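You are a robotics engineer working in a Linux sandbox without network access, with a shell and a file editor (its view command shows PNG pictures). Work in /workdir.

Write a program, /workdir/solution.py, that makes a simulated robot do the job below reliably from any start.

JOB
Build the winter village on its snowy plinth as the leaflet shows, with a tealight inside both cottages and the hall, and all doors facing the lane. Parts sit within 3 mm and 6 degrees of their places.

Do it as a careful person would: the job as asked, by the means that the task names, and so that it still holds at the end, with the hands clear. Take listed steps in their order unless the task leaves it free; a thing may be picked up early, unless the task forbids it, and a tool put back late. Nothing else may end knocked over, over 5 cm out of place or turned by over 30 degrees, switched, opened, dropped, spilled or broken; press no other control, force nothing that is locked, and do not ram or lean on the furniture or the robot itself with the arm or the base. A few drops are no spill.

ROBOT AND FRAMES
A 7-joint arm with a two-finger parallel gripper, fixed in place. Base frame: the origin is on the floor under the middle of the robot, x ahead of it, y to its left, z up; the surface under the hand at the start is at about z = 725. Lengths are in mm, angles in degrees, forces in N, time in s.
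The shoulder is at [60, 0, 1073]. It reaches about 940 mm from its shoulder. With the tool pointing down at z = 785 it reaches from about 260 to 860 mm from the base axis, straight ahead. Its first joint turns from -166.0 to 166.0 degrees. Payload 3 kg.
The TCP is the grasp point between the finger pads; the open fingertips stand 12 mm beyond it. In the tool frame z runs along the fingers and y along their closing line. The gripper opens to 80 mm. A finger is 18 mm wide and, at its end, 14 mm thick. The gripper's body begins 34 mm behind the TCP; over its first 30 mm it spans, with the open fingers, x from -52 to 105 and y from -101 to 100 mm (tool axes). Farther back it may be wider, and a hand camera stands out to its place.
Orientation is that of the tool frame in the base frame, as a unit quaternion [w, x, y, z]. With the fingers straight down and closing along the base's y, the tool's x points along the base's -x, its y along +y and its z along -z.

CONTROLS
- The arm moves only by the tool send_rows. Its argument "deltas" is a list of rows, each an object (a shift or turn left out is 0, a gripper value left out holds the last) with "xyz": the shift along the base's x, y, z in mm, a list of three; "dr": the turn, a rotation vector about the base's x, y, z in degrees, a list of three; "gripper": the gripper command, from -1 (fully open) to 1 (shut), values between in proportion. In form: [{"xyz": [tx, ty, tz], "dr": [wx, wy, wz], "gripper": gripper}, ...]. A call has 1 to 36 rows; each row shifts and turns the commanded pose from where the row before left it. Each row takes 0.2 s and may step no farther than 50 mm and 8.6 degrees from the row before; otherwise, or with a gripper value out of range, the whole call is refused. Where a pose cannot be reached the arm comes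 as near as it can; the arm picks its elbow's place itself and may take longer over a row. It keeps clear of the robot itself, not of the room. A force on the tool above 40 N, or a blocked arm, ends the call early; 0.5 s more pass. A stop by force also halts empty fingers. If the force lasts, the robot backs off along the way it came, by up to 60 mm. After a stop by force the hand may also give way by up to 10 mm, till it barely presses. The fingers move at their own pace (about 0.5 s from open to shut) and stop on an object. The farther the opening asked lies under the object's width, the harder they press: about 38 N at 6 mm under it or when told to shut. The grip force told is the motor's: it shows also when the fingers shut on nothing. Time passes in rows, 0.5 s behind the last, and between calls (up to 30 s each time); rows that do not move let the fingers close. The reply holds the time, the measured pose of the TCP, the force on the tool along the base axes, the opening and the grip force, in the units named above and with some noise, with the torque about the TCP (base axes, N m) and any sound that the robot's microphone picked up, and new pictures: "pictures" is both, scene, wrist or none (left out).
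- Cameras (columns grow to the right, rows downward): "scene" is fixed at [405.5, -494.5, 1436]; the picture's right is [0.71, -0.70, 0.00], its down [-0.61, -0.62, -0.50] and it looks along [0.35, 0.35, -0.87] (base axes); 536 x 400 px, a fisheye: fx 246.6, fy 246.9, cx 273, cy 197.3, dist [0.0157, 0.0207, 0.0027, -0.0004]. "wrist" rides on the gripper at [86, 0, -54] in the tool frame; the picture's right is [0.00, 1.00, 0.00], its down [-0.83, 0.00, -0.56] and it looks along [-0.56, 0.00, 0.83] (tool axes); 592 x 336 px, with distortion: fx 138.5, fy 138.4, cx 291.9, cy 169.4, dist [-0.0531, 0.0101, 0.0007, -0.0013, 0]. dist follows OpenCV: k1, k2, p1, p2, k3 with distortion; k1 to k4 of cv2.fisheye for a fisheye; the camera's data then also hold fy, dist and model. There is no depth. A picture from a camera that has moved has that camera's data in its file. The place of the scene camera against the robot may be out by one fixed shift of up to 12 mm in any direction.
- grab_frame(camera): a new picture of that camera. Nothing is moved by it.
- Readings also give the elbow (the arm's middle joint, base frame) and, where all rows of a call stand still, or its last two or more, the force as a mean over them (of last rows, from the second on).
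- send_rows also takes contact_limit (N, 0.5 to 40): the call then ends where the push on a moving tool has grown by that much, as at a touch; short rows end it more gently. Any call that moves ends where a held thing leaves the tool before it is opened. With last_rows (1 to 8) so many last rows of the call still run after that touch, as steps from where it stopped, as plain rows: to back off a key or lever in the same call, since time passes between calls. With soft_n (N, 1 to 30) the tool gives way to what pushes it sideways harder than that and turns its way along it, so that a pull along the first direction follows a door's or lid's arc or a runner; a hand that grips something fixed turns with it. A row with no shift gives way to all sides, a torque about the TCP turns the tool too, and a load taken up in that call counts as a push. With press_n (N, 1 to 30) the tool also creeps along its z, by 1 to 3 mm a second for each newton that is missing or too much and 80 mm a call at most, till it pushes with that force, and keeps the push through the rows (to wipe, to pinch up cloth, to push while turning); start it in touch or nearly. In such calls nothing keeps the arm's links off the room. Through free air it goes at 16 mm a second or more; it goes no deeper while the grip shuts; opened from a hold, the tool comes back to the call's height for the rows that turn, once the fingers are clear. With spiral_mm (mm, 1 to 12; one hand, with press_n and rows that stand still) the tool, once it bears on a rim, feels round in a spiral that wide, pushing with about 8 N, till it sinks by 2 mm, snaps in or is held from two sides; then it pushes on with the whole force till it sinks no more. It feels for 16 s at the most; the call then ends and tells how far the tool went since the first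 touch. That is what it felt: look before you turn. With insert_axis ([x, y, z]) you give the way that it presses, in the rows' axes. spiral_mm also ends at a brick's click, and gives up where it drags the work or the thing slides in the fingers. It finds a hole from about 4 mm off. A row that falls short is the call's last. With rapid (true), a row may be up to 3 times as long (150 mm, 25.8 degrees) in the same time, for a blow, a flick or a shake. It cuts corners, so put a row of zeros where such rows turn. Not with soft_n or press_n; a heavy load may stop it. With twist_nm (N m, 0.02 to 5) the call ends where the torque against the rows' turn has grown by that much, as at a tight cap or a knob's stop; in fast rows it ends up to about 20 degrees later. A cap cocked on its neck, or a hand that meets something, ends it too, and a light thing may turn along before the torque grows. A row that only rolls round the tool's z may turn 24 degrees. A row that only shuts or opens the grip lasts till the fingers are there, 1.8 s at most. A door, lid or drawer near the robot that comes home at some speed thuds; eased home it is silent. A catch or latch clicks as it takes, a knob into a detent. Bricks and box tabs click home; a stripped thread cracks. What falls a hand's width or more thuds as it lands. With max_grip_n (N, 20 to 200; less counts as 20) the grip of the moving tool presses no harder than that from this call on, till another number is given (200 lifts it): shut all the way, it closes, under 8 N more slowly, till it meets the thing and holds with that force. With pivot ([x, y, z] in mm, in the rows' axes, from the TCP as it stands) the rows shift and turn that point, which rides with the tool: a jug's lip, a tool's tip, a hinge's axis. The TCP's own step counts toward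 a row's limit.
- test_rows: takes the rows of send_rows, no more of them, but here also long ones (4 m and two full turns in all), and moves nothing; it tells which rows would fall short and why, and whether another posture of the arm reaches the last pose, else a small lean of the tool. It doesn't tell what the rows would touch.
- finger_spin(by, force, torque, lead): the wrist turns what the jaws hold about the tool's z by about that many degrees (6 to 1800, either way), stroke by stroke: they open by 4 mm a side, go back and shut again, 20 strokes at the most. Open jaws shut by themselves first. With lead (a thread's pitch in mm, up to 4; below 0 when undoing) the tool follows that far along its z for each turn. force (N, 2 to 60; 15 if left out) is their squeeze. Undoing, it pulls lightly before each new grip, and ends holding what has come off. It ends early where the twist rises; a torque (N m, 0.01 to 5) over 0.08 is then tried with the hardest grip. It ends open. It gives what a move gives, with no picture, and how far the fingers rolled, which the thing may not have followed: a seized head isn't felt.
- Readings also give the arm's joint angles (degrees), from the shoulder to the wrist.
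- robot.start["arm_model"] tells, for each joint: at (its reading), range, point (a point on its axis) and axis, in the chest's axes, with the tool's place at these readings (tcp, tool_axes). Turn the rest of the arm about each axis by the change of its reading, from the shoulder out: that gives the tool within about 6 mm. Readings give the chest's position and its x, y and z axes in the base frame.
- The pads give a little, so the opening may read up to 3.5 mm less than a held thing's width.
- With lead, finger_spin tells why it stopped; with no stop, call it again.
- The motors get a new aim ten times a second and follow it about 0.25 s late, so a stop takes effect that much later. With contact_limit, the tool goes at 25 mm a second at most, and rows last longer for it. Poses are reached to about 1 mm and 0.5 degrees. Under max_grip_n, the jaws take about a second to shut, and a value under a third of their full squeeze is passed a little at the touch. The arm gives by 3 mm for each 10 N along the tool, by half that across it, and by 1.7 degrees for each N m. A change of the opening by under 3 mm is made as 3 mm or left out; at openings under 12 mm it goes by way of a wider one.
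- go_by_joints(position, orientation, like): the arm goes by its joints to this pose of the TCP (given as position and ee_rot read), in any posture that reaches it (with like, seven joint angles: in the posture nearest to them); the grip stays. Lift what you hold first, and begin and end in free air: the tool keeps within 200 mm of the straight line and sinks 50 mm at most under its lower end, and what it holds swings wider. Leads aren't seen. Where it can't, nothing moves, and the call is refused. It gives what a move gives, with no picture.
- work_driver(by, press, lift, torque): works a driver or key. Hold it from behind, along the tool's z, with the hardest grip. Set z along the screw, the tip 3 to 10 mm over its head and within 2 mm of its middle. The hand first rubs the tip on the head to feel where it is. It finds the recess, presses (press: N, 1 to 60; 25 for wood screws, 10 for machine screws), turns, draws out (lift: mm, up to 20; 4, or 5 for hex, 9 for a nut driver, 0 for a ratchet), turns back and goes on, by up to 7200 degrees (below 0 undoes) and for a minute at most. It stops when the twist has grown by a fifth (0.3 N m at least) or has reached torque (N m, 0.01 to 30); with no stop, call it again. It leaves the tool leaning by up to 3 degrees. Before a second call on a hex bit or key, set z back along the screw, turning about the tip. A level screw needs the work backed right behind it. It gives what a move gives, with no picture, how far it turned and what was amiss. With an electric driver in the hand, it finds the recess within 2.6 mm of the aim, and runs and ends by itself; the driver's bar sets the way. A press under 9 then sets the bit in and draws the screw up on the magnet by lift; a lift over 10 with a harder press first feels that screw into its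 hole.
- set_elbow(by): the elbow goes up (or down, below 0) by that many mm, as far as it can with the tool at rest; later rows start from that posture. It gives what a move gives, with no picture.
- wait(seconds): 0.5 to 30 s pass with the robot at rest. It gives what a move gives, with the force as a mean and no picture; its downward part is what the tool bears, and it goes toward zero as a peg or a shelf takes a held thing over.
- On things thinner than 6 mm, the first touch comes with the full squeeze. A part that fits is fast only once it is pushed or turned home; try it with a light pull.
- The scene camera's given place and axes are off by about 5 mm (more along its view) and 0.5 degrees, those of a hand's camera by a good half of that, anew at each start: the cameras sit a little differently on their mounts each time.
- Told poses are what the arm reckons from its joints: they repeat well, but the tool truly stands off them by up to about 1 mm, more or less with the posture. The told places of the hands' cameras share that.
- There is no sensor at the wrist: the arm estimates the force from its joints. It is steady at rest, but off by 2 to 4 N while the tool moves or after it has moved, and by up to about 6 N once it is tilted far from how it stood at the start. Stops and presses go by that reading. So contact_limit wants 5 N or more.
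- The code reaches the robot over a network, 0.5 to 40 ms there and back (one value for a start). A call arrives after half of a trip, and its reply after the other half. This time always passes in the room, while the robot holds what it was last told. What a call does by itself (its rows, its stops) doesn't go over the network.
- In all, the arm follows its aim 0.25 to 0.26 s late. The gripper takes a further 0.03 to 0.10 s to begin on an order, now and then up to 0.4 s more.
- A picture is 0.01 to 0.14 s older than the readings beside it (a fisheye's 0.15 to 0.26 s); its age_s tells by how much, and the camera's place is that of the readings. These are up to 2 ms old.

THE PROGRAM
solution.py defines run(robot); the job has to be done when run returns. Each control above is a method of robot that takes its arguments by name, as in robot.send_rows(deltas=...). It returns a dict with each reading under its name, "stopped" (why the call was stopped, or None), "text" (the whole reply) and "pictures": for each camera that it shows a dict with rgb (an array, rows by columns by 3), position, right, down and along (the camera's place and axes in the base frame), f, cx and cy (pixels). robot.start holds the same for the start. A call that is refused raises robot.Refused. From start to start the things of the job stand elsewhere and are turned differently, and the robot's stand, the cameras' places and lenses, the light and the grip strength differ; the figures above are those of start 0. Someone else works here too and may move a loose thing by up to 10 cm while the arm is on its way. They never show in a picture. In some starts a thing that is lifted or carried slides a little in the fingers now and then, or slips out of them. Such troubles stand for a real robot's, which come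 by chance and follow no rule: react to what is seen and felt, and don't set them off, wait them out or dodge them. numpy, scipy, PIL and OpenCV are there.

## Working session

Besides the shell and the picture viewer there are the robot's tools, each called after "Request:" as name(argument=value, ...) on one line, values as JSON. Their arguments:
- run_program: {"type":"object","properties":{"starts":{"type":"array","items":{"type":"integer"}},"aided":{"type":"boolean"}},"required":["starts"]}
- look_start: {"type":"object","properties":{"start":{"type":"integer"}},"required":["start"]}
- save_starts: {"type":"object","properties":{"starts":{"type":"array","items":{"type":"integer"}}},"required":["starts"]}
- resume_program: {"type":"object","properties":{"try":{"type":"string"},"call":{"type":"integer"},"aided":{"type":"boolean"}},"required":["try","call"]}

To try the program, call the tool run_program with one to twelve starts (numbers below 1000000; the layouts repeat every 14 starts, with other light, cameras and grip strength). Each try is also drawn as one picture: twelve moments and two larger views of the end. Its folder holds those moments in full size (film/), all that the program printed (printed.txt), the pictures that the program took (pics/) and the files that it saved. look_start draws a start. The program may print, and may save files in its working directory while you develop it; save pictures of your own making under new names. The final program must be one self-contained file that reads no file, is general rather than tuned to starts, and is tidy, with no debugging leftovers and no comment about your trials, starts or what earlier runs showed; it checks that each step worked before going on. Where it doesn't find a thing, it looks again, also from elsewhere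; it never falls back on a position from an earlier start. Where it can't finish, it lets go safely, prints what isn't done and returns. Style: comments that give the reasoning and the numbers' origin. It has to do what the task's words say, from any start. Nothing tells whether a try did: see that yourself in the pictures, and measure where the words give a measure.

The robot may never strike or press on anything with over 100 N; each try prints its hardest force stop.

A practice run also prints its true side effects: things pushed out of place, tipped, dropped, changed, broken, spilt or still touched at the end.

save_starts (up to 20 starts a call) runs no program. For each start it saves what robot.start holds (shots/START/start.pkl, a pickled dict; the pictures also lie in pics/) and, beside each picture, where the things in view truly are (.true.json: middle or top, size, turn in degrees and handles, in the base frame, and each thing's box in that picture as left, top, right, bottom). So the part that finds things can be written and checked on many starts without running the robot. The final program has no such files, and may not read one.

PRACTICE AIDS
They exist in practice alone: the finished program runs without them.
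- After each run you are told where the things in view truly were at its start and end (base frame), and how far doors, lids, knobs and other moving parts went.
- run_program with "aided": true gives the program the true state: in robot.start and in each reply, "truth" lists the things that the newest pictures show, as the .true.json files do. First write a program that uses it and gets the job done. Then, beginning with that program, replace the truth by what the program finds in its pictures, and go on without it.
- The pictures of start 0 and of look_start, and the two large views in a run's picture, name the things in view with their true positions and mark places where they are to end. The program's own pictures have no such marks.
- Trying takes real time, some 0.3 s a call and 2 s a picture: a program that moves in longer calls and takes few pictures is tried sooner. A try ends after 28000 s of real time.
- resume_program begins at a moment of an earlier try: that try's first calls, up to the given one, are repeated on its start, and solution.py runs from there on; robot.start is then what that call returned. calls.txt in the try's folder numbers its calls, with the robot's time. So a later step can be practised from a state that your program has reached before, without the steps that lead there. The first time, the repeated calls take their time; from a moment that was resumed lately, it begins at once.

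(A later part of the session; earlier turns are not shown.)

```bash
cd /workdir && cat src/30_view.py src/40_find.py
```

```text
# ------------------------------------------------------------------------------------ pictures

CLEAR_EDGE = 0.08       # contrast from which an edge stands well above the pictures' grain


class Camera:
    """The hand's camera: its lens, and its true place on the tool as far as it is known."""

    def __init__(self, start):
        picture = start['pictures']['wrist']
        self.focal = np.array([picture['f'], picture.get('fy', picture['f'])])
        # The told centre counts from the first pixel's corner, arrays from its middle.
        self.centre = np.array([picture['cx'], picture['cy']]) - 0.5
        self.dist = np.array(picture['dist'], float)
        self.told_mount = frame(CAMERA_PLACE)
        self.told_mount[:3, :3] = told_pose(start)[:3, :3].T @ self.axes(picture)
        self.mount = self.told_mount.copy()

    @staticmethod
    def axes(picture):
        return Rotation.from_matrix(np.c_[picture['right'], picture['down'], picture['along']]).as_matrix()

    def project(self, points):
        """Pixels of points given in the camera's frame; those behind it fall far outside."""
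        k1, k2, p1, p2, k3 = self.dist
        depth = np.maximum(points[..., 2], 1e-3)
        x, y = (np.clip(points[..., i] / depth, -4, 4) for i in (0, 1))
        r2 = x * x + y * y
        gain = 1 + r2 * (k1 + r2 * (k2 + r2 * k3))
        return np.stack([x * gain + 2 * p1 * x * y + p2 * (r2 + 2 * x * x),
                         y * gain + p1 * (r2 + 2 * y * y) + 2 * p2 * x * y], -1) * self.focal + self.centre

    def rays(self, pixels):
        flat = ((np.asarray(pixels, float) - self.centre) / self.focal).reshape(-1, 1, 2)
        ideal = cv2.undistortPointsIter(flat, np.eye(3), self.dist, None, None, (cv2.TERM_CRITERIA_COUNT, 30, 0))
        return np.c_[ideal.reshape(-1, 2), np.ones(len(flat))]


def told_pose(reply):
    pose = frame(reply['position'])
    pose[:3, :3] = Rotation.from_quat(np.roll(reply['ee_rot'], -1)).as_matrix()
    return pose


def sample(image, pixels):
    """The image, interpolated at pixels of any leading shape."""
    flat = pixels.reshape(-1, 2).astype(np.float32)
    rows = np.pad(flat, ((0, 1024 - len(flat) % 1024), (0, 0))).reshape(-1, 1024, 2)
    values = cv2.remap(image, rows, None, cv2.INTER_CUBIC, borderMode=cv2.BORDER_REPLICATE)
    return values.reshape(-1, *image.shape[2:])[:len(flat)].reshape(*pixels.shape[:-1], *image.shape[2:])


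class View:
    """One picture of the hand's camera, with the pose of the tool and of its fingers."""

    def __init__(self, camera, reply):
        picture = reply['pictures']['wrist']
        self.camera = camera
        # The picture's axes are told more finely than the tool's quaternion.
        self.tool = frame(reply['position'])
        self.tool[:3, :3] = camera.axes(picture) @ camera.told_mount[:3, :3].T
        self.hand = hand_outline(round(reply['finger_gap']))
        # Lenses blur light, not its coded values: edges lie true only in linear light.
        self.light = cv2.GaussianBlur((picture['rgb'].astype(np.float32) / 255) ** 2.2, (0, 0), 0.6)
        self.colours = None

    def free(self):
        """1 where the picture looks past the hand, 0 on the hand and along the border."""
        rows, columns = self.light.shape[:2]
        pixels = np.stack(np.meshgrid(np.arange(1.5, columns, 4), np.arange(1.5, rows, 4)), -1)
        far = carry(self.camera.mount, 300 * self.camera.rays(pixels))
        hidden = self.hand.hides(far, self.camera.mount[:3, 3], 2).reshape(pixels.shape[:2])
        hidden[[0, -1]] = hidden[:, [0, -1]] = True
        return cv2.resize((~hidden).astype(np.uint8), (columns, rows), interpolation=cv2.INTER_NEAREST)

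    @property
    def pose(self):
        return self.tool @ self.camera.mount

    def project(self, points):
        return self.camera.project(carry(invert(self.pose), points))

    def shows(self, points, others=()):
        """Whether points are in the picture and hidden by neither the hand nor other things."""
        pixels = self.project(points)
        seen = ((pixels > 5) & (pixels < np.array(self.light.shape[1::-1]) - 6)).all(axis=1)
        eye = self.pose[:3, 3]
        for shape, pose in [(self.hand, self.tool)] + [(other.shape, other.pose) for other in others]:
            back = invert(pose)
            seen[seen] = ~shape.hides(carry(back, points[seen]), carry(back, eye), 1.5)
        return seen

    def paint(self, image, corner, points, value):
        """Fills the outline of points in a cutting of the picture that begins at corner."""
        outline = cv2.convexHull(((self.project(points) - corner).clip(-2000, 2000) * 16).round().astype(np.int32))
        cv2.fillConvexPoly(image, outline, value, shift=4)

    def crests(self, blur):
        """For each pixel, the products xx, xy, yy of the light's slope, scaled to about 1 on any clear edge."""
        light = cv2.GaussianBlur(self.light, (0, 0), blur) if blur else self.light
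        across, down = (cv2.Scharr(light, -1, *order) / 32 for order in ((1, 0), (0, 1)))
        products = np.stack([across * across, across * down, down * down], -1).sum(axis=2)
        products /= light.mean(axis=2, keepdims=True) + 0.01
        peaks = cv2.dilate(products[..., 0] + products[..., 2], np.ones((3 + 2 * round(blur),) * 2))
        return products / (peaks[..., None] + (CLEAR_EDGE / (2 + blur)) ** 2)

    def on_edges(self, crests, edges, poses, offsets=0):
        """For each of many poses and each edge sample, how well it lies on an edge that runs its way."""
        pixels, ahead = (self.project(carry_all(poses, edges[:, :3] + way * edges[:, 3:6])) for way in (0, 0.5))
        x, y = np.moveaxis(unit(ahead - pixels), -1, 0)
        return (sample(crests, pixels + offsets) * np.stack([y * y, -2 * x * y, x * x], -1)).sum(axis=2)

    def find_edges(self, points, directions, reach):
        """Looks for the edge near each point, across its direction and up to reach pixels away.

        Returns the pixels found, the normals searched along and the edges' contrast.
        """
        pixels = self.project(points)
        along = unit(self.project(points + 0.5 * directions) - pixels)
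        normals = along[:, ::-1] * (1, -1)
        offsets = np.arange(-reach - 1, reach + 1.1, 0.25)
        lines = pixels[:, None] + offsets[:, None] * normals[:, None]
        profile = sum(sample(self.light, lines + k * along[:, None]) for k in (-1, 0, 1)) / 3
        slope = np.linalg.norm(profile[:, 4:] - profile[:, :-4], axis=2)
        offsets = offsets[2:-2]
        # Contrast is judged against the local light, so that dark edges count like bright ones.
        contrast = slope / np.sqrt(profile[:, 2:-2].mean(axis=2).clip(0) + 0.01)
        peaks = (slope[:, 1:-1] >= slope[:, :-2]) & (slope[:, 1:-1] > slope[:, 2:])
        merit = peaks * np.sqrt(contrast[:, 1:-1]) * np.exp(-0.5 * (offsets[1:-1] / reach) ** 2)
        rows, best = np.arange(len(points)), merit.argmax(axis=1) + 1
        before, peak, after = (slope[rows, best + k] for k in (-1, 0, 1))
        shift = offsets[best] + 0.125 * np.clip((after - before) / (2 * peak - before - after + 1e-9), -1, 1)
        return pixels + shift[:, None] * normals, normals, contrast[rows, best] * (merit.max(axis=1) > 0)


def edges_in(view, thing, others):
    """The thing's edge samples that a view shows, in the thing's own frame."""
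    eye = view.pose[:3, 3]
    edges = thing.shape.seen_edges(carry(invert(thing.pose), eye))
    return edges[view.shows(carry(thing.pose, edges[:, :3]), in_the_way(others, eye, thing))]


def in_sight(view, thing, others):
    """The share of the thing's edges that a view shows, of those that face it."""
    return len(edges_in(view, thing, others)) / len(thing.shape.seen_edges(carry(invert(thing.pose), view.pose[:3, 3])))


def in_the_way(others, eye, thing):
    """Those of the other things that come near the line of sight to a thing."""
    sight = thing.middle - eye

    def is_near(other):
        along = np.clip((other.middle - eye) @ sight / (sight @ sight), 0, 1)
        return np.linalg.norm(eye + along * sight - other.middle) < other.shape.size + thing.shape.size

    return [other for other in others if other is not thing and is_near(other)]


def fit(thing, views, spread, others=(), reaches=(3, 2, 1.3), axes=np.eye(3), calibrate=False):
    """Moves a thing till its edges lie on those in the views; returns the share of them that do.

    spread tells how far the pose may be out, along and about the given axes. With calibrate, the
    camera's place on the tool is fitted as well. Round by round, edges are sought less far away.
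    """
    camera, probe = views[0].camera, 0.05
    freedoms = np.kron(np.eye(2), axes.T) * np.array(spread)[:, None]
    # The camera's place is told to about 3 mm and 0.3 degrees.
    slack = np.diag([3, 3, 3, 0.3, 0.3, 0.3]) if calibrate else np.zeros((0, 6))
    first, amounts, share = thing.pose, np.zeros(6 + len(slack)), 0.0
    if calibrate:
        amounts[6:] = step_between(camera.told_mount, camera.mount) / slack.diagonal()
    shown = [(view, edges) for view in views if len(edges := edges_in(view, thing, others)) >= 8]
    for reach in reaches if shown else ():
        misses, rates, weights = [], [], []
        for view, edges in shown:
            local, points = edges[:, :3], carry(thing.pose, edges[:, :3])
            found, normals, contrast = view.find_edges(points, edges[:, 3:6] @ thing.pose[:3, :3].T, reach)
            pixels = view.project(points)
            moved = [view.project(carry(nudge(thing.pose, probe * step), local)) for step in freedoms]
            moved += [camera.project(carry(invert(view.tool @ nudge(camera.mount, probe * step)), points))
                      for step in slack]
            rates.append(((np.array(moved) - pixels) * normals).sum(axis=2).T / probe)
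            misses.append(((found - pixels) * normals).sum(axis=1))
            weights.append(np.clip(contrast / CLEAR_EDGE, 0, 1) ** 2)
        misses, rates, weights = (np.concatenate(rows) for rows in (misses, rates, weights))
        change = np.zeros(len(amounts))
        for _ in range(8):
            # Far misses are other edges. Neighbouring samples err alike, so each counts for a pixel.
            trust = weights / (1 + ((misses - rates @ change) / (reach / 4)) ** 2)
            change = np.linalg.solve((rates.T * trust) @ rates + np.eye(len(amounts)),
                                     (rates.T * trust) @ misses - amounts)
        amounts += change
        thing.pose = nudge(first, amounts[:6] @ freedoms)
        if calibrate:
            camera.mount = nudge(camera.told_mount, amounts[6:] @ slack)
        share = np.mean(weights * (np.abs(misses - rates @ change) < 0.6))
    return share


# ------------------------------------------------------------------------------ finding things

# Hue and its spread in the plane of log(red / green) and log(blue / green), measured against grey.
HUES = {'red': (0, 12), 'brown': (-33, 20), 'cream': (-72, 14), 'amber': (-70, 20),
        'green': (-137, 13), 'teal': (-161, 10), 'blue': (132, 25)}
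SNOW_TO_MAT = 3.2       # how much brighter the plinth is than the grey mat
LEAST_MERIT = 0.15
SHARP_RANGE = 600.0     # from farther away a small part covers too few pixels to tell


def grid(pose, width, depth, cell):
    """Rows of points that cover a rectangle round the pose's origin."""
    x, y = np.meshgrid(np.arange(-width / 2, width / 2 + 1, cell), np.arange(-depth / 2, depth / 2 + 1, cell))
    return carry(pose, np.stack([x, y, 0 * x], -1))


def mosaic(views, images, points, others=()):
    """The mean of the views' images at a grid of points; near views count more."""
    flat = points.reshape(-1, 3)
    total, weight = np.zeros(len(flat)), np.full(len(flat), 0.02)
    for view, image in zip(views, images):
        trust = ramp(np.linalg.norm(flat - view.pose[:3, 3], axis=1), SHARP_RANGE + 150, 200) ** 2
        near = np.flatnonzero(trust)
        pixels = view.project(flat[near])
        seen = sample(view.free, pixels) > 0
        for other in others:
            back = invert(other.pose)
            seen &= ~other.shape.hides(carry(back, flat[near]), carry(back, view.pose[:3, 3]), 3)
        total[near[seen]] += trust[near[seen]] * sample(image, pixels[seen])
        weight[near[seen]] += trust[near[seen]]
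    return (total / weight).reshape(points.shape[:2]).astype(np.float32)


def match_plans(layers, points, yaws):
    """How well plans fit their mosaics at each point of the grid, and at which of the yaws.

    A layer is a mosaic with a plan: outlines painted over one another, each with 1 where the
    mosaic should be high, -1 where it should be low, or 0.
    """
    across = points[0, 1] - points[0, 0]
    cell, turn = np.linalg.norm(across), np.degrees(np.arctan2(across[1], across[0]))
    matches = np.zeros((len(yaws), *points.shape[:2]), np.float32)
    for match, yaw in zip(matches, yaws):
        for flat, plan in layers:
            half = int(np.linalg.norm(plan[0][0], axis=1).max() / cell) + 1
            shades = np.zeros((2 * half + 1, 2 * half + 1), np.float32)
            for outline, shade in plan:
                corners = carry(frame(yaw=yaw - turn), outline)[:, :2] / cell + half
                cv2.fillConvexPoly(shades, (corners * 16).round().astype(np.int32), shade, shift=4)
            shades /= np.where(shades > 0, (shades > 0).sum(), (shades < 0).sum())
            match += cv2.filter2D(flat, -1, shades, borderType=cv2.BORDER_CONSTANT)
    return matches.max(axis=0), np.array(yaws)[matches.argmax(axis=0)]


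def best_places(layers, points, yaws, count=1):
    match, yaw = match_plans(layers, points, yaws)
    peaks = np.flatnonzero((match == cv2.dilate(match, np.ones((7, 7)))) & (match >= 0.4 * match.max()))
    peaks = peaks[np.argsort(-match.flat[peaks])][:count]
    return [frame(points.reshape(-1, 3)[peak], yaw.flat[peak]) for peak in peaks]


def widened(outline, by):
    """A round or rectangular outline, moved outwards by so much."""
    half = np.abs(outline[:, :2]).max(axis=0)
    return outline * (*((half + by).clip(0) / half), 0)


def find_plinth(views, height):
    """Seeks a bright slab with dark recesses, which needs no knowledge of the light."""
    points = grid(frame([450, 100, height + PLINTH_TOP]), 1500, 1700, 5)
    blues = [np.log(view.light[..., 2] + 0.02) for view in views]
    flat = mosaic(views, [blue - cv2.blur(blue, (61, 61)) for blue in blues], points)
    plan = [(rectangle(490, 250, 0), -1), (rectangle(440, 200, 0), 1)] + [(rim, -1) for rim in RECESSES]
    return raised(best_places([(flat, plan)], points, range(0, 360, 3))[0], -PLINTH_TOP)


class Table:
    """The grey mat with the kit on it. Its y points away from the robot, at the wall behind it."""

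    def __init__(self, plinth, views, shoulder):
        self.plinth, self.leaflet = plinth, []
        away = np.sign(plinth.pose[:2, 1] @ (plinth.pose[:2, 3] - shoulder[:2]))
        self.pose, self.size = frame(plinth.pose[:3, 3], yaw_of(plinth.pose) + 90 - 90 * away), (900, 400)
        # The light's colour is the same in all pictures, and the snow shows it.
        snow = np.median(np.vstack([self.snow_in(view) for view in views]), axis=0)
        self.cast = snow / snow[1]

    def snow_in(self, view):
        points = raised(self.plinth.pose, PLINTH_TOP)
        points = grid(points, 420, 180, 15).reshape(-1, 3)
        return sample(view.light, view.project(points[view.shows(points)]))

    def colour(self, view, name):
        """How well each pixel of the view has the colour (0 to 1)."""
        if view.colours is None:
            light = view.light / self.cast
            light = np.log(light / self.exposure(view, light) + 0.02)
            red, blue, shade = light[..., 0] - light[..., 1], light[..., 2] - light[..., 1], light.mean(axis=2)
            strength, hue = np.hypot(red, blue), np.degrees(np.arctan2(blue, red))
            found = {paint: ramp(strength, 0.12, 0.3) * np.exp(-0.25 * (wrap(hue - middle) / spread) ** 4)
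                     for paint, (middle, spread) in HUES.items()}
            found['amber'] *= ramp(shade, -1.2, -0.6)
            found['white'] = ramp(strength, 0.3, 0.18) * ramp(shade, 0.25, 0.6)
            found['black'] = ramp(strength, 0.4, 0.25) * ramp(shade, -0.5, -1.1)
            found['mat'] = ramp(strength, 0.18, 0.1) * ramp(np.abs(shade + 0.2), 0.9, 0.7)
            view.colours = {paint: (255 * image).astype(np.uint8) for paint, image in found.items()}
        return view.colours[name] / np.float32(255)

    def exposure(self, view, light):
        """How bright the mat is in this picture: each one is exposed anew."""
        points = grid(self.pose, *self.size, 20).reshape(-1, 3)
        points = points[np.linalg.norm(points - view.pose[:3, 3], axis=1) < SHARP_RANGE]
        spots = sample(light, view.project(points[view.shows(points, [self.plinth, *self.leaflet])])).clip(1e-3)
        grey = spots[np.ptp(np.log(spots), axis=1) < 0.15]
        if len(grey) >= 20:
            return np.median(grey)
        snow = self.snow_in(view)
        return np.median(snow[:, 1]) / SNOW_TO_MAT if len(snow) >= 20 else np.median(light)

    def measure(self, views):
        """Finds the rectangle that holds the most mat and the least else."""
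        cell = 10.0
        points = grid(self.pose, 1800, 1200, cell)
        mat = mosaic(views, [self.colour(view, 'mat') for view in views], points, self.leaflet)
        for thing in (self.plinth, *self.leaflet):
            mat[thing.shape.distance(carry(invert(thing.pose), points) + (0, 0, 1)) < 10] = 1
        best, middle = (-np.inf,), np.array(mat.shape[::-1]) // 2
        for turn in np.arange(-15, 15.1, 0.5):
            turned = cv2.warpAffine(mat, cv2.getRotationMatrix2D(middle.astype(float), turn, 1), mat.shape[::-1]) - 0.45
            spans = [slice(at - 10, at + 10) for at in middle]
            for axis in (0, 1) * 2:
                gains = turned[spans[1]].sum(axis=0) if axis == 0 else turned[:, spans[0]].sum(axis=1)
                sums, at = np.r_[0, gains.cumsum()], middle[axis]
                spans[axis] = slice(sums[:at].argmin(), at + sums[at:].argmax())
            best = max(best, (turned[spans[1], spans[0]].sum(), turn, spans), key=lambda entry: entry[0])
        _, turn, spans = best
        centre = (np.array([span.start + span.stop - 1 for span in spans]) / 2 - middle) * cell
        self.pose = self.pose @ frame(yaw=turn) @ frame([*centre, 0])
        self.size = tuple((span.stop - span.start) * cell for span in spans)

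    def find_leaflet(self, views):
        """Seeks the white card's lower edge behind the plinth; tells how well its outline fits."""
        points = grid(self.pose, *self.size, 5)
        white = mosaic(views, [self.colour(view, 'white') for view in views], points)
        white[self.plinth.shape.distance(carry(invert(self.plinth.pose), points) + (0, 0, 1)) < 20] = 0
        plan = [(rectangle(470, 80, 0, y=-87), -1), (rectangle(420, 50, 0, y=-72), 1)]
        foot = best_places([(white, plan)], points, yaw_of(self.pose) + np.arange(-30, 31))[0]
        # White parts beside it mislead along that edge, so its ends are sought higher up.
        face = foot @ frame([0, -38, 140]) @ frame(yaw=90, pitch=-66.6) @ frame(yaw=-90)
        strip = mosaic(views, [self.colour(view, 'white') for view in views], grid(face, 900, 100, 5)).mean(axis=0)
        shift = 5 * np.convolve(strip, np.ones(85), 'same').argmax() - 450
        leaflet = Thing(LEAFLET, foot @ frame([shift, 0, 0]))
        self.leaflet = [leaflet]
        return fit(leaflet, views, upright(LEAFLET, 10, 2), reaches=(5, 3, 2))

    def inside(self, points):
        """How far points lie inside the mat's edges."""
        return (np.array(self.size) / 2 - np.abs(carry(invert(self.pose), points)[..., :2])).min(axis=-1)

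    def likeness(self, thing, views, others=()):
        """How well the thing's colours fill its outline in the views and end there (up to 1).

        None if no view shows enough of it.
        """
        paints = thing.kind.colours
        sums, weights = np.zeros((2, len(paints))), np.zeros((2, len(paints)))
        for view in views:
            eye = view.pose[:3, 3]
            pixels = view.project(carry(thing.pose, thing.shape.corners))
            low = np.maximum(pixels.min(axis=0) - 5, 0).astype(int)
            high = np.minimum(pixels.max(axis=0) + 6, view.free.shape[::-1]).astype(int)
            distance = np.linalg.norm(thing.middle - eye)
            if (high - low < 8).any() or distance > SHARP_RANGE + thing.shape.size or np.abs(pixels).max() > 1500:
                continue
            window = np.s_[low[1]:high[1], low[0]:high[0]]
            labels, free = np.zeros(high[::-1] - low[::-1], np.uint8), view.free[window].copy()
            for solid in thing.shape.solids:
                if solid.colour:
                    view.paint(labels, low, carry(thing.pose, solid.corners), paints.index(solid.colour) + 1)
            if len(thing.shape.rims) == 2:
                # The ground shows through a box that is open at both ends.
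                openings = np.zeros((2, *free.shape), np.uint8)
                for opening, rim in zip(openings, thing.shape.rims):
                    view.paint(opening, low, carry(thing.pose, rim), 1)
                free[openings.all(axis=0)] = 0
            for other in in_the_way(others, eye, thing):
                # A nearer thing hides this one. A farther one only says nothing about its surround.
                cover = np.zeros_like(free)
                for solid in other.shape.solids:
                    view.paint(cover, low, carry(other.pose, solid.corners), 1)
                in_front = other.shape.hides(carry(invert(other.pose), thing.middle[None]),
                                             carry(invert(other.pose), eye), thing.shape.size / 2)[0]
                free[(cover > 0) & ((in_front and other.kind is not PLINTH) | (labels == 0))] = 0
            free = free > 0
            if (free & (labels > 0)).sum() < 0.35 * max((labels > 0).sum(), 20):
                continue
            near, far = (cv2.dilate(labels, np.ones((k, k), np.uint8)) > 0 for k in (3, 7))
            for index, paint in enumerate(paints):
                image = self.colour(view, paint)[window]
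                for side, region in enumerate((labels == index + 1, far & ~near)):
                    sums[side, index] += image[region & free].sum()
                    weights[side, index] += (region & free).sum()
        if not weights[0].any():
            return None
        # Small marks such as a chimney or a flame count for more than their area.
        fill, spill = sums / np.maximum(weights, 1)
        return np.average(fill - spill, weights=np.sqrt(weights[0]))

    def merit(self, thing, views, others, shift=4):
        """Fits a standing part to the nearest views; tells how well its outline and colours agree."""
        near = sorted(views, key=lambda view: np.linalg.norm(view.pose[:3, 3] - thing.middle))[:8]
        edges = fit(thing, near, upright(thing.kind, shift, 5), others, reaches=(4, 3, 2, 1.3, 1.3))
        likeness = self.likeness(thing, near, others)
        return None if likeness is None else likeness * edges

    def candidates(self, kind, count, views, others, points):
        """The likeliest upright places of a kind of part on a grid of points, each with its merit."""
        free = self.inside(points) > -10
        for other in others:
            free &= other.shape.distance(carry(invert(other.pose), points) + (0, 0, 10)) > 0
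        layers = []
        for colour in kind.colours:
            # A point inside a part has the part's colour from wherever it is seen.
            outline, heights = kind.footprint(colour)
            images = [self.colour(view, colour) for view in views]
            flat = np.min([mosaic(views, images, points + (0, 0, z), self.leaflet) for z in heights], axis=0)
            plan = [(widened(outline, by), shade) for by, shade in ((11, -1), (2, 0), (-2, 1))]
            layers.append((flat * free, plan + [(widened(rim, -5), 0) for rim in kind.shape.rims]))
        things = [Thing(kind, pose) for pose in best_places(layers, points, range(0, kind.period or 1, 6), count)]
        return [(self.merit(thing, views, others) or 0, thing) for thing in things]

    def find_parts(self, kinds, views, others, around=None):
        """One upright part for each of kinds, as far as the views show them; the surest claim first."""
        wanted, found = collections.Counter(kinds), []
        # A part that was moved is within 100 mm of where it stood.
        points = grid(self.pose, *self.size, 4) if around is None else grid(
            frame([*around[:2], self.pose[2, 3]]), 360, 360, 3)
        entries = [entry for kind, count in wanted.items()
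                   for entry in self.candidates(kind, count + 3, views, others, points)]
        for merit, thing in sorted(entries, key=lambda entry: -entry[0]):
            if merit > LEAST_MERIT and wanted[thing.kind] and not any(overlap(thing, other) for other in found):
                wanted[thing.kind] -= 1
                found.append(thing)
        return found


def overlap(thing, other):
    """Whether two things would stand deep in one another."""
    return thing.distance_to(other.middle) < 15 or max(thing.depth_in(other), other.depth_in(thing)) > 4


def door_signs(part, views, others):
    """For each turn that might put the door in its place, how strongly it shows there (about 1).

    A wall counts as seen where a millimetre of it covers 0.14 pixels even when foreshortened.
    """
    marks, plain, weights = part.kind.front
    signs = {}
    for turn in range(0, 360, part.kind.period):
        pose = part.pose @ frame(yaw=turn)
        spots, best = carry(pose, [(x, part.shape.low[1], z) for x, z in marks + plain]), 0.14
        for view in views:
            sight = view.pose[:3, 3] - spots.mean(axis=0)
            clarity = view.camera.focal[0] * (-pose[:3, 1] @ sight) / (sight @ sight)
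            if clarity > best and view.shows(spots, in_the_way(others, view.pose[:3, 3], part)).all():
                tones = np.log(sample(view.light, view.project(spots)).clip(0) + 0.005) @ weights
                signs[turn], best = np.median(tones[:len(marks)]) - np.median(tones[len(marks):]), clarity
    return signs


def upright(kind, shift, turn):
    """How far the pose of a thing that stands on a known level may be out."""
    return [shift, shift, 0.01, 0.01, 0.01, turn if kind.period else 0.01]


def stands(part):
    return tilt_of(part.pose) < 1


def freedom(part, shift, turn):
    """How far the pose of a part may be out, whether it stands or not."""
    return upright(part.kind, shift, turn) if stands(part) else [shift] * 3 + [turn] * 3
```

```bash
cd /workdir && cat src/50_arm.py src/60_plan.py
```

```text
# ----------------------------------------------------------------------------------------- arm

TOUCH = 6.0             # N; the force reading wanders by up to 4 while the tool moves


class Kinematics:
    """The arm's model, to tell what it reaches and to choose postures with the elbow up."""

    def __init__(self, start):
        model = start['arm_model']
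        chest, axes = np.array(start['chest position']), np.array(start['chest axes'])
        self.zero = np.array(model['at'])
        self.low, self.high = np.array(model['range']).T
        self.points = chest + np.array(model['point']) @ axes
        self.axes = np.array(model['axis']) @ axes
        self.tool = frame(chest + np.array(model['tcp']) @ axes)
        self.tool[:3, :3] = Rotation.from_matrix((np.array(model['tool_axes']) @ axes).T).as_matrix()
        self.shoulder = self.points[0]

    def forward(self, joints):
        """The TCP's pose, and a point and the direction of each joint's axis."""
        turns = Rotation.from_rotvec(self.axes * np.radians(joints - self.zero)[:, None]).as_matrix()
        moved, points, axes = np.eye(4), [], []
        for turn, point, axis in zip(turns, self.points, self.axes):
            points.append(carry(moved, point))
            axes.append(moved[:3, :3] @ axis)
            moved[:3, 3] += moved[:3, :3] @ (point - turn @ point)
            moved[:3, :3] = moved[:3, :3] @ turn
        return moved @ self.tool, np.array(points), np.array(axes)

    def azimuth(self, point):
        return np.degrees(np.arctan2(point[1] - self.shoulder[1], point[0] - self.shoulder[0]))

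    def posture(self, pose, care=0.5):
        """Joint angles for a pose, inside their ranges by care times their reserve; None if there are none."""
        azimuth, middle = self.azimuth(pose[:3, 3]), (self.low[6] + self.high[6]) / 2
        joints = np.array([azimuth, 30, 0, 115, 0, 35, middle + wrap(azimuth - yaw_of(pose) - middle)])
        step = np.ones(7)
        for _ in range(30):
            tool, points, axes = self.forward(joints)
            # 300 mm of shift weigh as much as a radian of turn.
            miss = step_between(tool, pose) * np.repeat([1 / 300, np.pi / 180], 3)
            if np.abs(miss).max() < 0.002 and abs(step[2]) < 0.5:
                # Under 40 degrees at the elbow the arm is as good as stretched.
                return joints if joints[3] > 20 + 20 * care else None
            rates = np.vstack([np.cross(axes, tool[:3, 3] - points).T / 300, axes.T])
            inverse = rates.T @ np.linalg.inv(rates @ rates.T + 1e-3 * np.eye(6))
            # The spare freedom draws the third joint towards zero, where the elbow is highest.
            pull = -0.3 * np.radians(joints) * (np.arange(7) == 2)
            step = np.degrees(inverse @ (miss - rates @ pull) + pull)
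            joints = np.clip(joints + step * min(1, 25 / (np.abs(step).max() + 1e-9)),
                             self.low + care * JOINT_RESERVE, self.high - care * JOINT_RESERVE)
        return None


class Setback(Exception):
    """An attempt went wrong; the message tells how."""


class Arm:
    """Moves, grips and takes pictures."""

    def __init__(self, robot):
        self.robot, self.reply = robot, robot.start
        self.kinematics, self.camera = Kinematics(robot.start), Camera(robot.start)
        self.aim = self.pose        # the commanded pose, from which rows count
        self.grasp = None           # the opening at which the fingers hold a part

    @property
    def pose(self):
        return told_pose(self.reply)

    @property
    def gap(self):
        return self.reply['finger_gap']

    @property
    def holds(self):
        # Pads give by up to 3.5 mm; on a thin wall half its width has to do.
        return self.grasp is not None and self.gap > self.grasp - min(4, self.grasp / 2)

    def note(self, reply, aim):
        """Takes in the reply to a call that was to end at aim; tells whether it did."""
        self.reply = reply
        arrived = not reply['stopped'] and 'out of reach' not in reply['text']
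        # Friction keeps the tool within these bounds of its aim, so rounding cannot add up.
        bounds = np.repeat([0.7, 0.4], 3) * arrived
        self.aim = nudge(self.pose, step_between(self.pose, aim).clip(-bounds, bounds))
        if self.grasp is not None and not self.holds:
            self.grasp = None
            raise Setback('it slipped out of the fingers')
        return arrived

    def send(self, rows, **options):
        """Runs rows until one is stopped or falls short; tells whether all of them ran."""
        for first in range(0, len(rows), 36):
            batch, aim = rows[first:first + 36], self.aim
            for row in batch:
                aim = nudge(aim, np.r_[row.get('xyz', (0, 0, 0)), row.get('dr', (0, 0, 0))])
            if not self.note(self.robot.send_rows(deltas=batch, **options), aim):
                return False
        return True

    def rows_along(self, poses, pace=45.0):
        """Rows through poses, each of at most pace mm and 8.4 degrees."""
        rows, last = [], self.aim
        for pose in poses:
            step = step_between(last, pose)
            count = int(max(np.linalg.norm(step[:3]) / pace, np.linalg.norm(step[3:]) / 8.4)) + 1
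            rows += [{'xyz': list(step[:3] / count), 'dr': list(step[3:] / count)}] * count
            last = pose
        return rows

    def move(self, *poses, pace=45.0, **options):
        """Goes through poses in free air."""
        if not self.send(self.rows_along(poses, pace), **options):
            raise Setback('the hand met something' if self.reply['stopped'] else 'a pose is out of reach')

    def lower(self, pose):
        """Goes gently towards a pose till the hand, or what it holds, touches something."""
        self.send(self.rows_along([pose], pace=2.5), contact_limit=TOUCH)

    def swing(self, pose):
        """Goes to a pose by the joints, with the elbow up; tells whether there is such a way."""
        joints = self.kinematics.posture(pose)
        if joints is None:
            return False
        try:
            reply = self.robot.go_by_joints(position=list(pose[:3, 3]), like=list(joints),
                                            orientation=list(np.roll(Rotation.from_matrix(pose[:3, :3]).as_quat(), 1)))
        except self.robot.Refused:
            return False
        if not self.note(reply, pose):
            raise Setback('the arm met something')
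        return True

    def follow(self, route):
        """Goes along a route in free air, stretch by stretch."""
        # A pose that stands twice makes a still row, in which the lagging arm turns the corner.
        route = [route[0], *route]
        for stretch in np.array_split(route, len(route) // 16 + 1):
            arrived = self.send(self.rows_along(stretch))
            if self.reply['stopped']:
                raise Setback('the hand met something')
            # Rows let the elbow drift aside till joints run out. The tool hardly sways as it is raised.
            if not arrived or abs(self.reply['joint angles'][2]) > 20:
                self.swing(self.aim)
            if not arrived:
                raise Setback('a pose is out of reach')

    def open(self, gap):
        self.grasp = None
        self.send([{'gripper': float(np.clip(1 - 2 * gap / FULL_GAP, -1, 1))}])

    def shut(self, width):
        """Takes hold of something that is so wide."""
        # With a limit, though it is above their squeeze, the jaws close slowly and without a jolt.
        self.send([{'gripper': 1.0}], max_grip_n=60)
        if not max(width - 4.5, width / 2) < self.gap < width + 2:
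            raise Setback(f'the fingers stop at {self.gap:.0f} mm, not at {width}')
        self.grasp = self.gap

    def look(self):
        """A picture at rest: the still row outlasts the picture's age."""
        self.send([{}], pictures='wrist')
        return View(self.camera, self.reply)


# --------------------------------------------------------------------------------------- grips

LEANS = (0, 12, -12, 24, -24, 35, -35, 45, -45)
PAD = np.array([[x, 0, z] for x in np.arange(-8.5, 9) for z in np.arange(-9.5, 12)])    # a point per mm^2
TIPS = rectangle(18, 0, 12)
SLIDE = 6.0             # a grip should outlast the part's sliding down by so much
FALLEN = 25.0           # from this tilt on, a part is stood up before it is carried to its seat
ENTRY = 30.0            # the hand goes so far along its fingers onto a part that does not stand

# A way to hold a part, with all the poses of the tool on it that the part's symmetry makes alike.
# rest is the part's pose over a spot on the table where the grip can set it down.
Grip = collections.namedtuple('Grip', 'merit width poses rest', defaults=[np.eye(4)])


def opening(width):
    """Wide enough for the errors of a close look, without reaching far towards the neighbours."""
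    return min(width + 12, FULL_GAP)


def release(width):
    """Enough to let go of a part. The jaws get to an opening under 12 only by way of a wider one."""
    return float(np.clip(width + 6, 13, FULL_GAP))


def hand_at(tool, gap):
    return [Thing(fingers(round(gap)), tool), Thing(HAND_BODY, tool)]


def entry_to(tool, part):
    """The pose from which the hand goes onto a part; it comes down to that pose from above."""
    return backed(tool, ENTRY if tilt_of(part.pose) > 5 else 0)


def firmness(faces, lean, spots):
    """How well pads with this lean hold the faces (up to 1), for spots of the TCP; x runs along the faces."""
    x, _, z = np.moveaxis(carry(tool_frame(lean=lean), PAD) + spots[:, None], -1, 0)
    # A turned part is touched along a line, which the pads' give widens to a few millimetres.
    touch, after = ((np.abs(x) <= max(faces.run, 3)) & (height >= faces.bottom) & (height <= faces.top)
                    for height in (z, z + SLIDE))
    middle = (x * touch).sum(axis=1) / np.maximum(touch.sum(axis=1), 1)
    merit = (np.sqrt(touch.mean(axis=1)) + np.sqrt(after.mean(axis=1))) / 2
    merit -= np.abs(middle) / 80 + np.abs(middle - spots[:, 0]) / 60
    return np.where(touch.sum(axis=1) >= 30, merit, 0)


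def awkwardness(faces):
    """A wide grip leaves the open fingers little room, and one off the middle lets the part sag."""
    return 0.3 * (faces.width > 70) + abs(faces.aside) / 120


def fits_on(kind, tool, width):
    """Whether the hand, at this pose on a part, touches it with nothing but the pads' faces."""
    pads, body = hand_at(tool, width + 4)
    part = Thing(kind, frame())
    return body.gap_to(part, 5) > 4 and pads.gap_to(part, 2) > 1.5


@functools.cache
def grips(kind):
    """The ways to hold a kind of part so that it can be set into its seat, the best first."""
    found, repeat = [], 360 if kind.front else kind.period or 15
    for faces, lean in itertools.product(kind.faces, LEANS):
        shifts = (0, -0.6 * faces.run, 0.6 * faces.run) if faces.run > 15 else (0, -4, 4)
        heights = np.arange(kind.tips[0], kind.tips[1] + 0.5)[::-1] - carry(tool_frame(lean=lean), TIPS)[:, 2].min()
        for first, shift in itertools.product([yaw for yaw in faces.yaws if yaw < faces.yaws[0] + repeat], shifts):
            spots, options = np.array([[shift, faces.aside, height] for height in heights]), []
            for merit, spot in zip(firmness(faces, lean, spots), spots):
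                # A lower grip has less room round it, so it is kept only if it holds better.
                tool = tool_frame(spot, 0, lean)
                if (merit > (options[-1][0] + 0.005 if options else 0.2)
                        and fits_on(kind, frame(yaw=first) @ tool, faces.width)):
                    options.append((merit, tool))
            for merit, tool in options[::-4]:
                poses = [frame(yaw=yaw) @ tool for yaw in range(first, first + 360, repeat)]
                # A leaning hand strains the wrist.
                found.append(Grip(merit - abs(lean) / 120 - awkwardness(faces), faces.width, poses))
    return sorted(found, key=lambda grip: -grip.merit)


def resting(kind, tool, lean, width):
    """How far from upright a part has to be set down for the hand to clear the table, and that pose.

    tool is the hand's pose on the part, lean its lean there.
    """
    for leaning in np.clip(lean, -48, 45) * np.linspace(1, 0, 12):
        rest = nudge(frame(), np.r_[0, 0, 0, (lean - leaning) * tool[:3, 1]])
        part = Thing(kind, rest)
        rest = nudge(rest, -np.r_[part.middle[:2], part.bottom])
        pads, body = hand_at(rest @ tool, opening(width))
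        if pads.bottom > 2 and body.bottom > 7:
            return abs(lean - leaning), rest
    return 180, frame()


def righting_grips(part):
    """The ways to take a fallen part and to turn it towards upright about the closing line, the best first."""
    kind, found = part.kind, []
    for faces in kind.faces:
        spots = np.array([[x, faces.aside, z] for x in np.arange(-faces.run - 9, faces.run + 10, 2.0)
                          for z in np.arange(faces.bottom - 9, faces.top + 10, 2.0)])
        for yaw, lean in itertools.product(faces.yaws, LEANS):
            side = part.pose @ frame(yaw=yaw)
            # The closing line has to lie about level.
            if abs(side[2, 1]) > (0.5 if kind.period else 0.135):
                continue
            lean = wrap(lean + np.degrees(np.arctan2(-side[2, 0], side[2, 2])))
            tips = carry(side, spots)[:, 2] + hand_at(side @ tool_frame(lean=lean), opening(faces.width))[0].bottom
            merits = firmness(faces, lean, spots) * (tips - side[2, 3] > part.bottom + 1.8)
            # Of equally firm spots, the one nearer to the part's top leaves the hand more room.
            best = np.argsort(-merits - spots[:, 2] / 500)
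            tools = ((merits[i], frame(yaw=yaw) @ tool_frame(spots[i], 0, lean)) for i in best[merits[best] > 0.1][:150])
            for merit, tool in itertools.islice(
                    ((merit, tool) for merit, tool in tools
                     if all(fits_on(kind, backed(tool, way), faces.width) for way in (0, 10, 20, ENTRY))), 0, 12, 4):
                tilt, rest = resting(kind, tool, lean, faces.width)
                # From FALLEN on it may topple again, but a quarter turn less is progress too.
                if tilt < max(FALLEN, tilt_of(part.pose) - 55):
                    found.append(Grip(merit - awkwardness(faces) - tilt / 100, faces.width, [tool], rest))
    return sorted(found, key=lambda grip: -grip.merit)


# ------------------------------------------------------------------------------------ planning

ROOM_WORTH = 0.6        # what ample room for the hand is worth against a full grip
SIDE_ROOM, HEADROOM = 14.0, 15.0    # beside and over things on the way; rows cut corners by half of that
STRIDE = 25.0           # between the poses of a route, which the side room bridges

# The tool's pose on the part, and the part's pose on its seat (or, set aside, in the base frame).
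Plan = collections.namedtuple('Plan', 'merit width grip turn')


class Relief:
    """How high things stand over each point of the table, widened by the room that is kept beside them."""

    CELL, CELLS = 4.0, 600

    def __init__(self, table, things, floor):
        self.into = invert(table.pose)
        heights = np.full((self.CELLS, self.CELLS), floor, np.float32)
        for thing in things:
            points = carry(thing.pose, thing.shape.cloud(5))
            np.maximum.at(heights, self.cells(points), points[:, 2])
        width = 2 * round(SIDE_ROOM / self.CELL) + 1
        self.heights = cv2.dilate(heights, cv2.getStructuringElement(cv2.MORPH_ELLIPSE, (width, width)))
        places = (np.arange(self.CELLS) - self.CELLS // 2) * self.CELL
        # Behind the mat stands the wall. What stands on the next table is unknown, so it is given a wide berth.
        self.heights[np.abs(places) > table.size[0] / 2 + 100] = floor + 100
        self.heights[:, places > table.size[1] / 2 - 10] = 5000

    def cells(self, points):
        cells = (points @ self.into[:2, :3].T + self.into[:2, 3]) / self.CELL + self.CELLS // 2
        return tuple(np.moveaxis(cells.astype(int).clip(0, self.CELLS - 1), -1, 0))

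    def under(self, points):
        return self.heights[self.cells(points)]


class Planner:
    """Chooses grips and ways that keep the hand off everything on and behind the table."""

    def __init__(self, table, kinematics):
        self.table, self.kinematics = table, kinematics
        # The tool's yaw against the arm's plane when the last joint is in the middle of its range.
        self.untwisted = -(kinematics.low[6] + kinematics.high[6]) / 2
        # The mat's far edge, where the wall stands, is found to about 10 mm.
        wall = Shape([(None, box(3000, 100, -100, 1500, y=table.size[1] / 2 + 40))], spacing=500)
        top = Shape([(None, box(3000, 3000, -100, 0))], spacing=500)
        self.bounds = [Thing(wall, table.pose), Thing(top, table.pose)]

    def room(self, tool, gap, things, care=1.0):
        """How freely the hand stands: 1 with ample room, 0 or less where it might touch.

        care scales what counts as ample.
        """
        room = 1.0
        for piece, least, more in zip(hand_at(tool, gap), (1.5, 4), (5.5 * care, 12 * care)):
            for thing in (*things, *self.bounds):
                distance = piece.gap_to(thing, least + more)
                if least < distance < least + more:
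                    # Heights are known better than places, so less is needed underneath.
                    distance = max(distance, Thing(piece.shape, raised(piece.pose, more)).gap_to(thing, least + more))
                room = min(room, (distance - least) / more)
                if room <= 0:
                    return room
        return room

    def reaches(self, tool, care=1.0):
        """Whether the arm gets to a pose with its forearm clear of the leaflet."""
        joints = self.kinematics.posture(tool, care)
        if joints is None:
            return False
        points = self.kinematics.forward(joints)[1]
        forearm = np.linspace(points[3], points[5], 8)
        # The links are some 130 mm thick.
        return all(thing.shape.distance(carry(invert(thing.pose), forearm)).min() > 65 + 10 * care
                   for thing in self.table.leaflet)

    def twist(self, tool):
        """About how far the last joint is from the middle of its range."""
        return wrap(yaw_of(tool) - self.kinematics.azimuth(tool[:3, 3]) - self.untwisted)

    def best_pose(self, part, grip, gap, things, care, dislike):
        """Of a grip's poses on a part, the best that the arm reaches, after what it lacks; or None."""
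        rated = []
        for pose in grip.poses:
            tool = part.pose @ pose
            room = self.room(tool, gap, things, care)
            if room > 0 and tilt_of(part.pose) > 5:
                room = min(room, self.room(entry_to(tool, part), gap, things, care))
            if room > 0:
                rated.append((ROOM_WORTH * (1 - room) + 0.05 * (self.twist(tool) / 150) ** 2 + dislike(tool), pose))
        for lack, pose in sorted(rated, key=lambda entry: entry[0]):
            tool = part.pose @ pose
            if self.reaches(tool) and all(self.reaches(raised(entry_to(tool, part), height)) for height in (65, 130)):
                return lack, pose
        return None

    def picking(self, part, grip, things, failed):
        def dislike(tool):
            steps = [step_between(tool, pose) for pose in failed]
            return 0.3 * sum(np.linalg.norm(step * np.repeat([1, 0.5], 3)) < 10 for step in steps)

        return self.best_pose(part, grip, opening(grip.width), things, 1.0, dislike)

    def placing(self, part, grip, things):
        def dislike(tool):
            # Facing the plinth's middle, the camera sees the most of it.
            return 0.04 * (1 + tool[:2, 0] @ unit(self.table.plinth.middle - tool[:3, 3])[:2])

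        # What is built is known more closely than what is loose.
        return self.best_pose(part, grip, release(grip.width), things, 0.3, dislike)

    def plan(self, part, seat, things, failed=()):
        """The best grip that both takes a part and sets it on its seat, unlike the poses that failed."""
        others, best = [thing for thing in things if thing is not part], None
        for grip in grips(part.kind):
            if best and grip.merit < best.merit + 0.05:
                break
            place = self.placing(Thing(part.kind, seat), grip, others)
            if place and not (best and grip.merit - place[0] <= best.merit):
                pick = self.picking(part, grip, others, failed)
                if pick and not (best and grip.merit - place[0] - pick[0] <= best.merit):
                    best = Plan(grip.merit - place[0] - pick[0], grip.width, pick[1], place[1] @ invert(pick[1]))
        return best

    def free_spots(self, near, things):
        """Places on the mat with room round them, within easy reach and off its edges, the best first."""
        points = grid(self.table.pose, *self.table.size, 10)
        taken = Relief(self.table, things, 0).under(points) > 0
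        room = np.minimum(10 * cv2.distanceTransform((~taken).astype(np.uint8), cv2.DIST_L2, 5), 100)
        radius = np.linalg.norm(points[..., :2] - self.kinematics.shoulder[:2], axis=2)
        merit = room - np.linalg.norm(points - near, axis=2) / 10 - (np.abs(radius - 530) - 130).clip(0) / 2
        merit -= (110 - self.table.inside(points)).clip(0)
        spots = []
        for index in np.argsort(-merit, axis=None):
            point = points.reshape(-1, 3)[index]
            if room.flat[index] > 25 and all(np.linalg.norm(point - spot) > 50 for spot in spots) and len(spots) < 10:
                spots.append(point)
        return spots

    def rests(self, kind, grip, tool, things):
        """Poses on the mat in which a part can be set down that is held with a grip, now at tool."""
        for spot in self.free_spots(tool[:3, 3], things):
            for turn in (0, 45, -45, 90, -90, 135, -135, 180):
                yaw = yaw_of(tool) + turn - yaw_of(grip.rest @ grip.poses[0])
                part = Thing(kind, frame(spot, yaw) @ grip.rest)
                if all(part.gap_to(thing, 15) >= 15 for thing in things):
                    place = self.best_pose(part, grip, opening(grip.width), things, 1.0, lambda _: 0)
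                    if place and place[0] < 0.2:
                        yield part.pose

    def plan_aside(self, part, things, failed=(), suits=lambda pose: True):
        """A plan that sets a part down on a free spot, upright or nearer to it, in a pose that suits."""
        others, picks = [thing for thing in things if thing is not part], []
        for grip in righting_grips(part) if tilt_of(part.pose) > FALLEN else grips(part.kind):
            if len(picks) >= 3 and grip.merit < max(picks, key=lambda entry: entry[0])[0]:
                break
            if pick := self.picking(part, grip, others, failed):
                picks.append((grip.merit - pick[0], grip._replace(poses=[pick[1]])))
        for merit, grip in sorted(picks, key=lambda entry: -entry[0])[:6]:
            for pose in itertools.islice(self.rests(part.kind, grip, part.pose @ grip.poses[0], others), 12):
                if suits(pose):
                    return Plan(merit, grip.width, grip.poses[0], pose)
        return None

    def ways(self, start, goal):
        """Level ways from start to goal, straight or by one point, and with the hand's turn timed variously.

        Each is a list of stops that hold x, y, the twist, and the tool's tilt as a rotation vector.
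        """
        first, last = (np.r_[tool[:2, 3], self.twist(tool), Rotation.from_matrix(
            (frame(yaw=-yaw_of(tool)) @ tool @ tool_frame())[:3, :3]).as_rotvec(True)] for tool in (start, goal))
        yield [first, last]
        low, high = sorted(self.kinematics.azimuth(tool[:3, 3]) for tool in (start, goal))
        points = [carry(frame(self.kinematics.shoulder, azimuth), [radius, 0, 0])[:2]
                  for radius in range(340, 781, 70) for azimuth in np.arange(low - 12, high + 20, 4000 / radius)]
        for point in [first[:2], last[:2], *points]:
            before, after = np.linalg.norm(point - first[:2]) + 1, np.linalg.norm(point - last[:2]) + 1
            even = before / (before + after)
            for shares in ((even,), (0, 1), (0,), (1,)):
                stops = [np.r_[point, first[2:] + share * (last - first)[2:]] for share in shares]
                yield [first, *stops, last]
                if np.abs([first[3:], last[3:]]).max() > 15 and shares[0] == 0:
                    # A leaning tool cannot be turned all round everywhere.
                    yield [first, *(stop * (1, 1, 1, 0, 0, 0) for stop in stops), last]

    def route(self, start, goal, gap, things, floor, load=None):
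        """Poses from over start to over goal that keep the hand over floor and off things; or None.

        A load (given in the tool's frame) goes as low and as far from the table's edges as can be,
        so that it comes to no harm if it slips.
        """
        relief = Relief(self.table, things, floor)
        cloud = np.vstack([HAND_BODY.cloud(16), fingers(round(gap)).cloud(7)]
                          + ([carry(load.pose, load.shape.cloud(7))] if load else []))

        def sampled(stops):
            rows = [stops[0]]
            for first, last in zip(stops, stops[1:]):
                count = int(max(np.linalg.norm((last - first)[:2]) / STRIDE, np.linalg.norm((last - first)[2:]) / 7)) + 1
                rows += list(np.linspace(first, last, count + 1)[1:])
            return np.array(rows)

        def rated(rows):
            yaws = rows[:, 2] + self.kinematics.azimuth(rows.T) + self.untwisted
            poses = np.tile(np.eye(4), (len(rows), 1, 1))
            poses[:, :3, :3] = (Rotation.from_euler('z', yaws[:, None], True)
                                * Rotation.from_rotvec(rows[:, 3:], True)).as_matrix() @ tool_frame()[:3, :3]
            poses[:, :2, 3] = rows[:, :2]
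            points = carry_all(poses, cloud)
            needs = np.pad((relief.under(points) - points[..., 2]).max(axis=1) + HEADROOM, 1, 'edge')
            least = np.linspace(start[2, 3], goal[2, 3], len(rows))
            least[1:-1] *= load is None
            poses[:, 2, 3] = heights = np.max([needs[:-2], needs[1:-1], needs[2:], least], axis=0)
            costs = 1 + np.abs(np.diff(heights, prepend=start[2, 3])) / 45
            if load:
                corners = carry_all(poses, load.corners)
                falls = corners[..., 2].min(axis=1) - floor
                costs *= (1 + falls / 20) * (1 + 6 * ramp(self.table.inside(corners.mean(axis=1)) - falls / 2, 60, 0))
            return costs.sum() + abs(heights[-1] - goal[2, 3]) / 45, poses

        def is_possible(poses):
            return poses[:, 2, 3].max() < 1200 and all(self.reaches(pose, 0.5) for pose in poses[::-2])

        # No way costs less than its number of rows, so the best one so far bounds the search.
        waiting, best, bound = [], None, np.inf
        ways = sorted((sampled(stops) for stops in self.ways(start, goal)), key=len)
        for number, rows in enumerate(ways):
            if len(rows) * (1.7 if load else 1) < bound:
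                waiting.append(rated(rows))
            if number % 40 == 0 or number == len(ways) - 1:
                for cost, poses in sorted(waiting, key=lambda entry: entry[0]):
                    if cost < bound and is_possible(poses):
                        best, bound = list(poses), cost
                waiting = []
        return best
```

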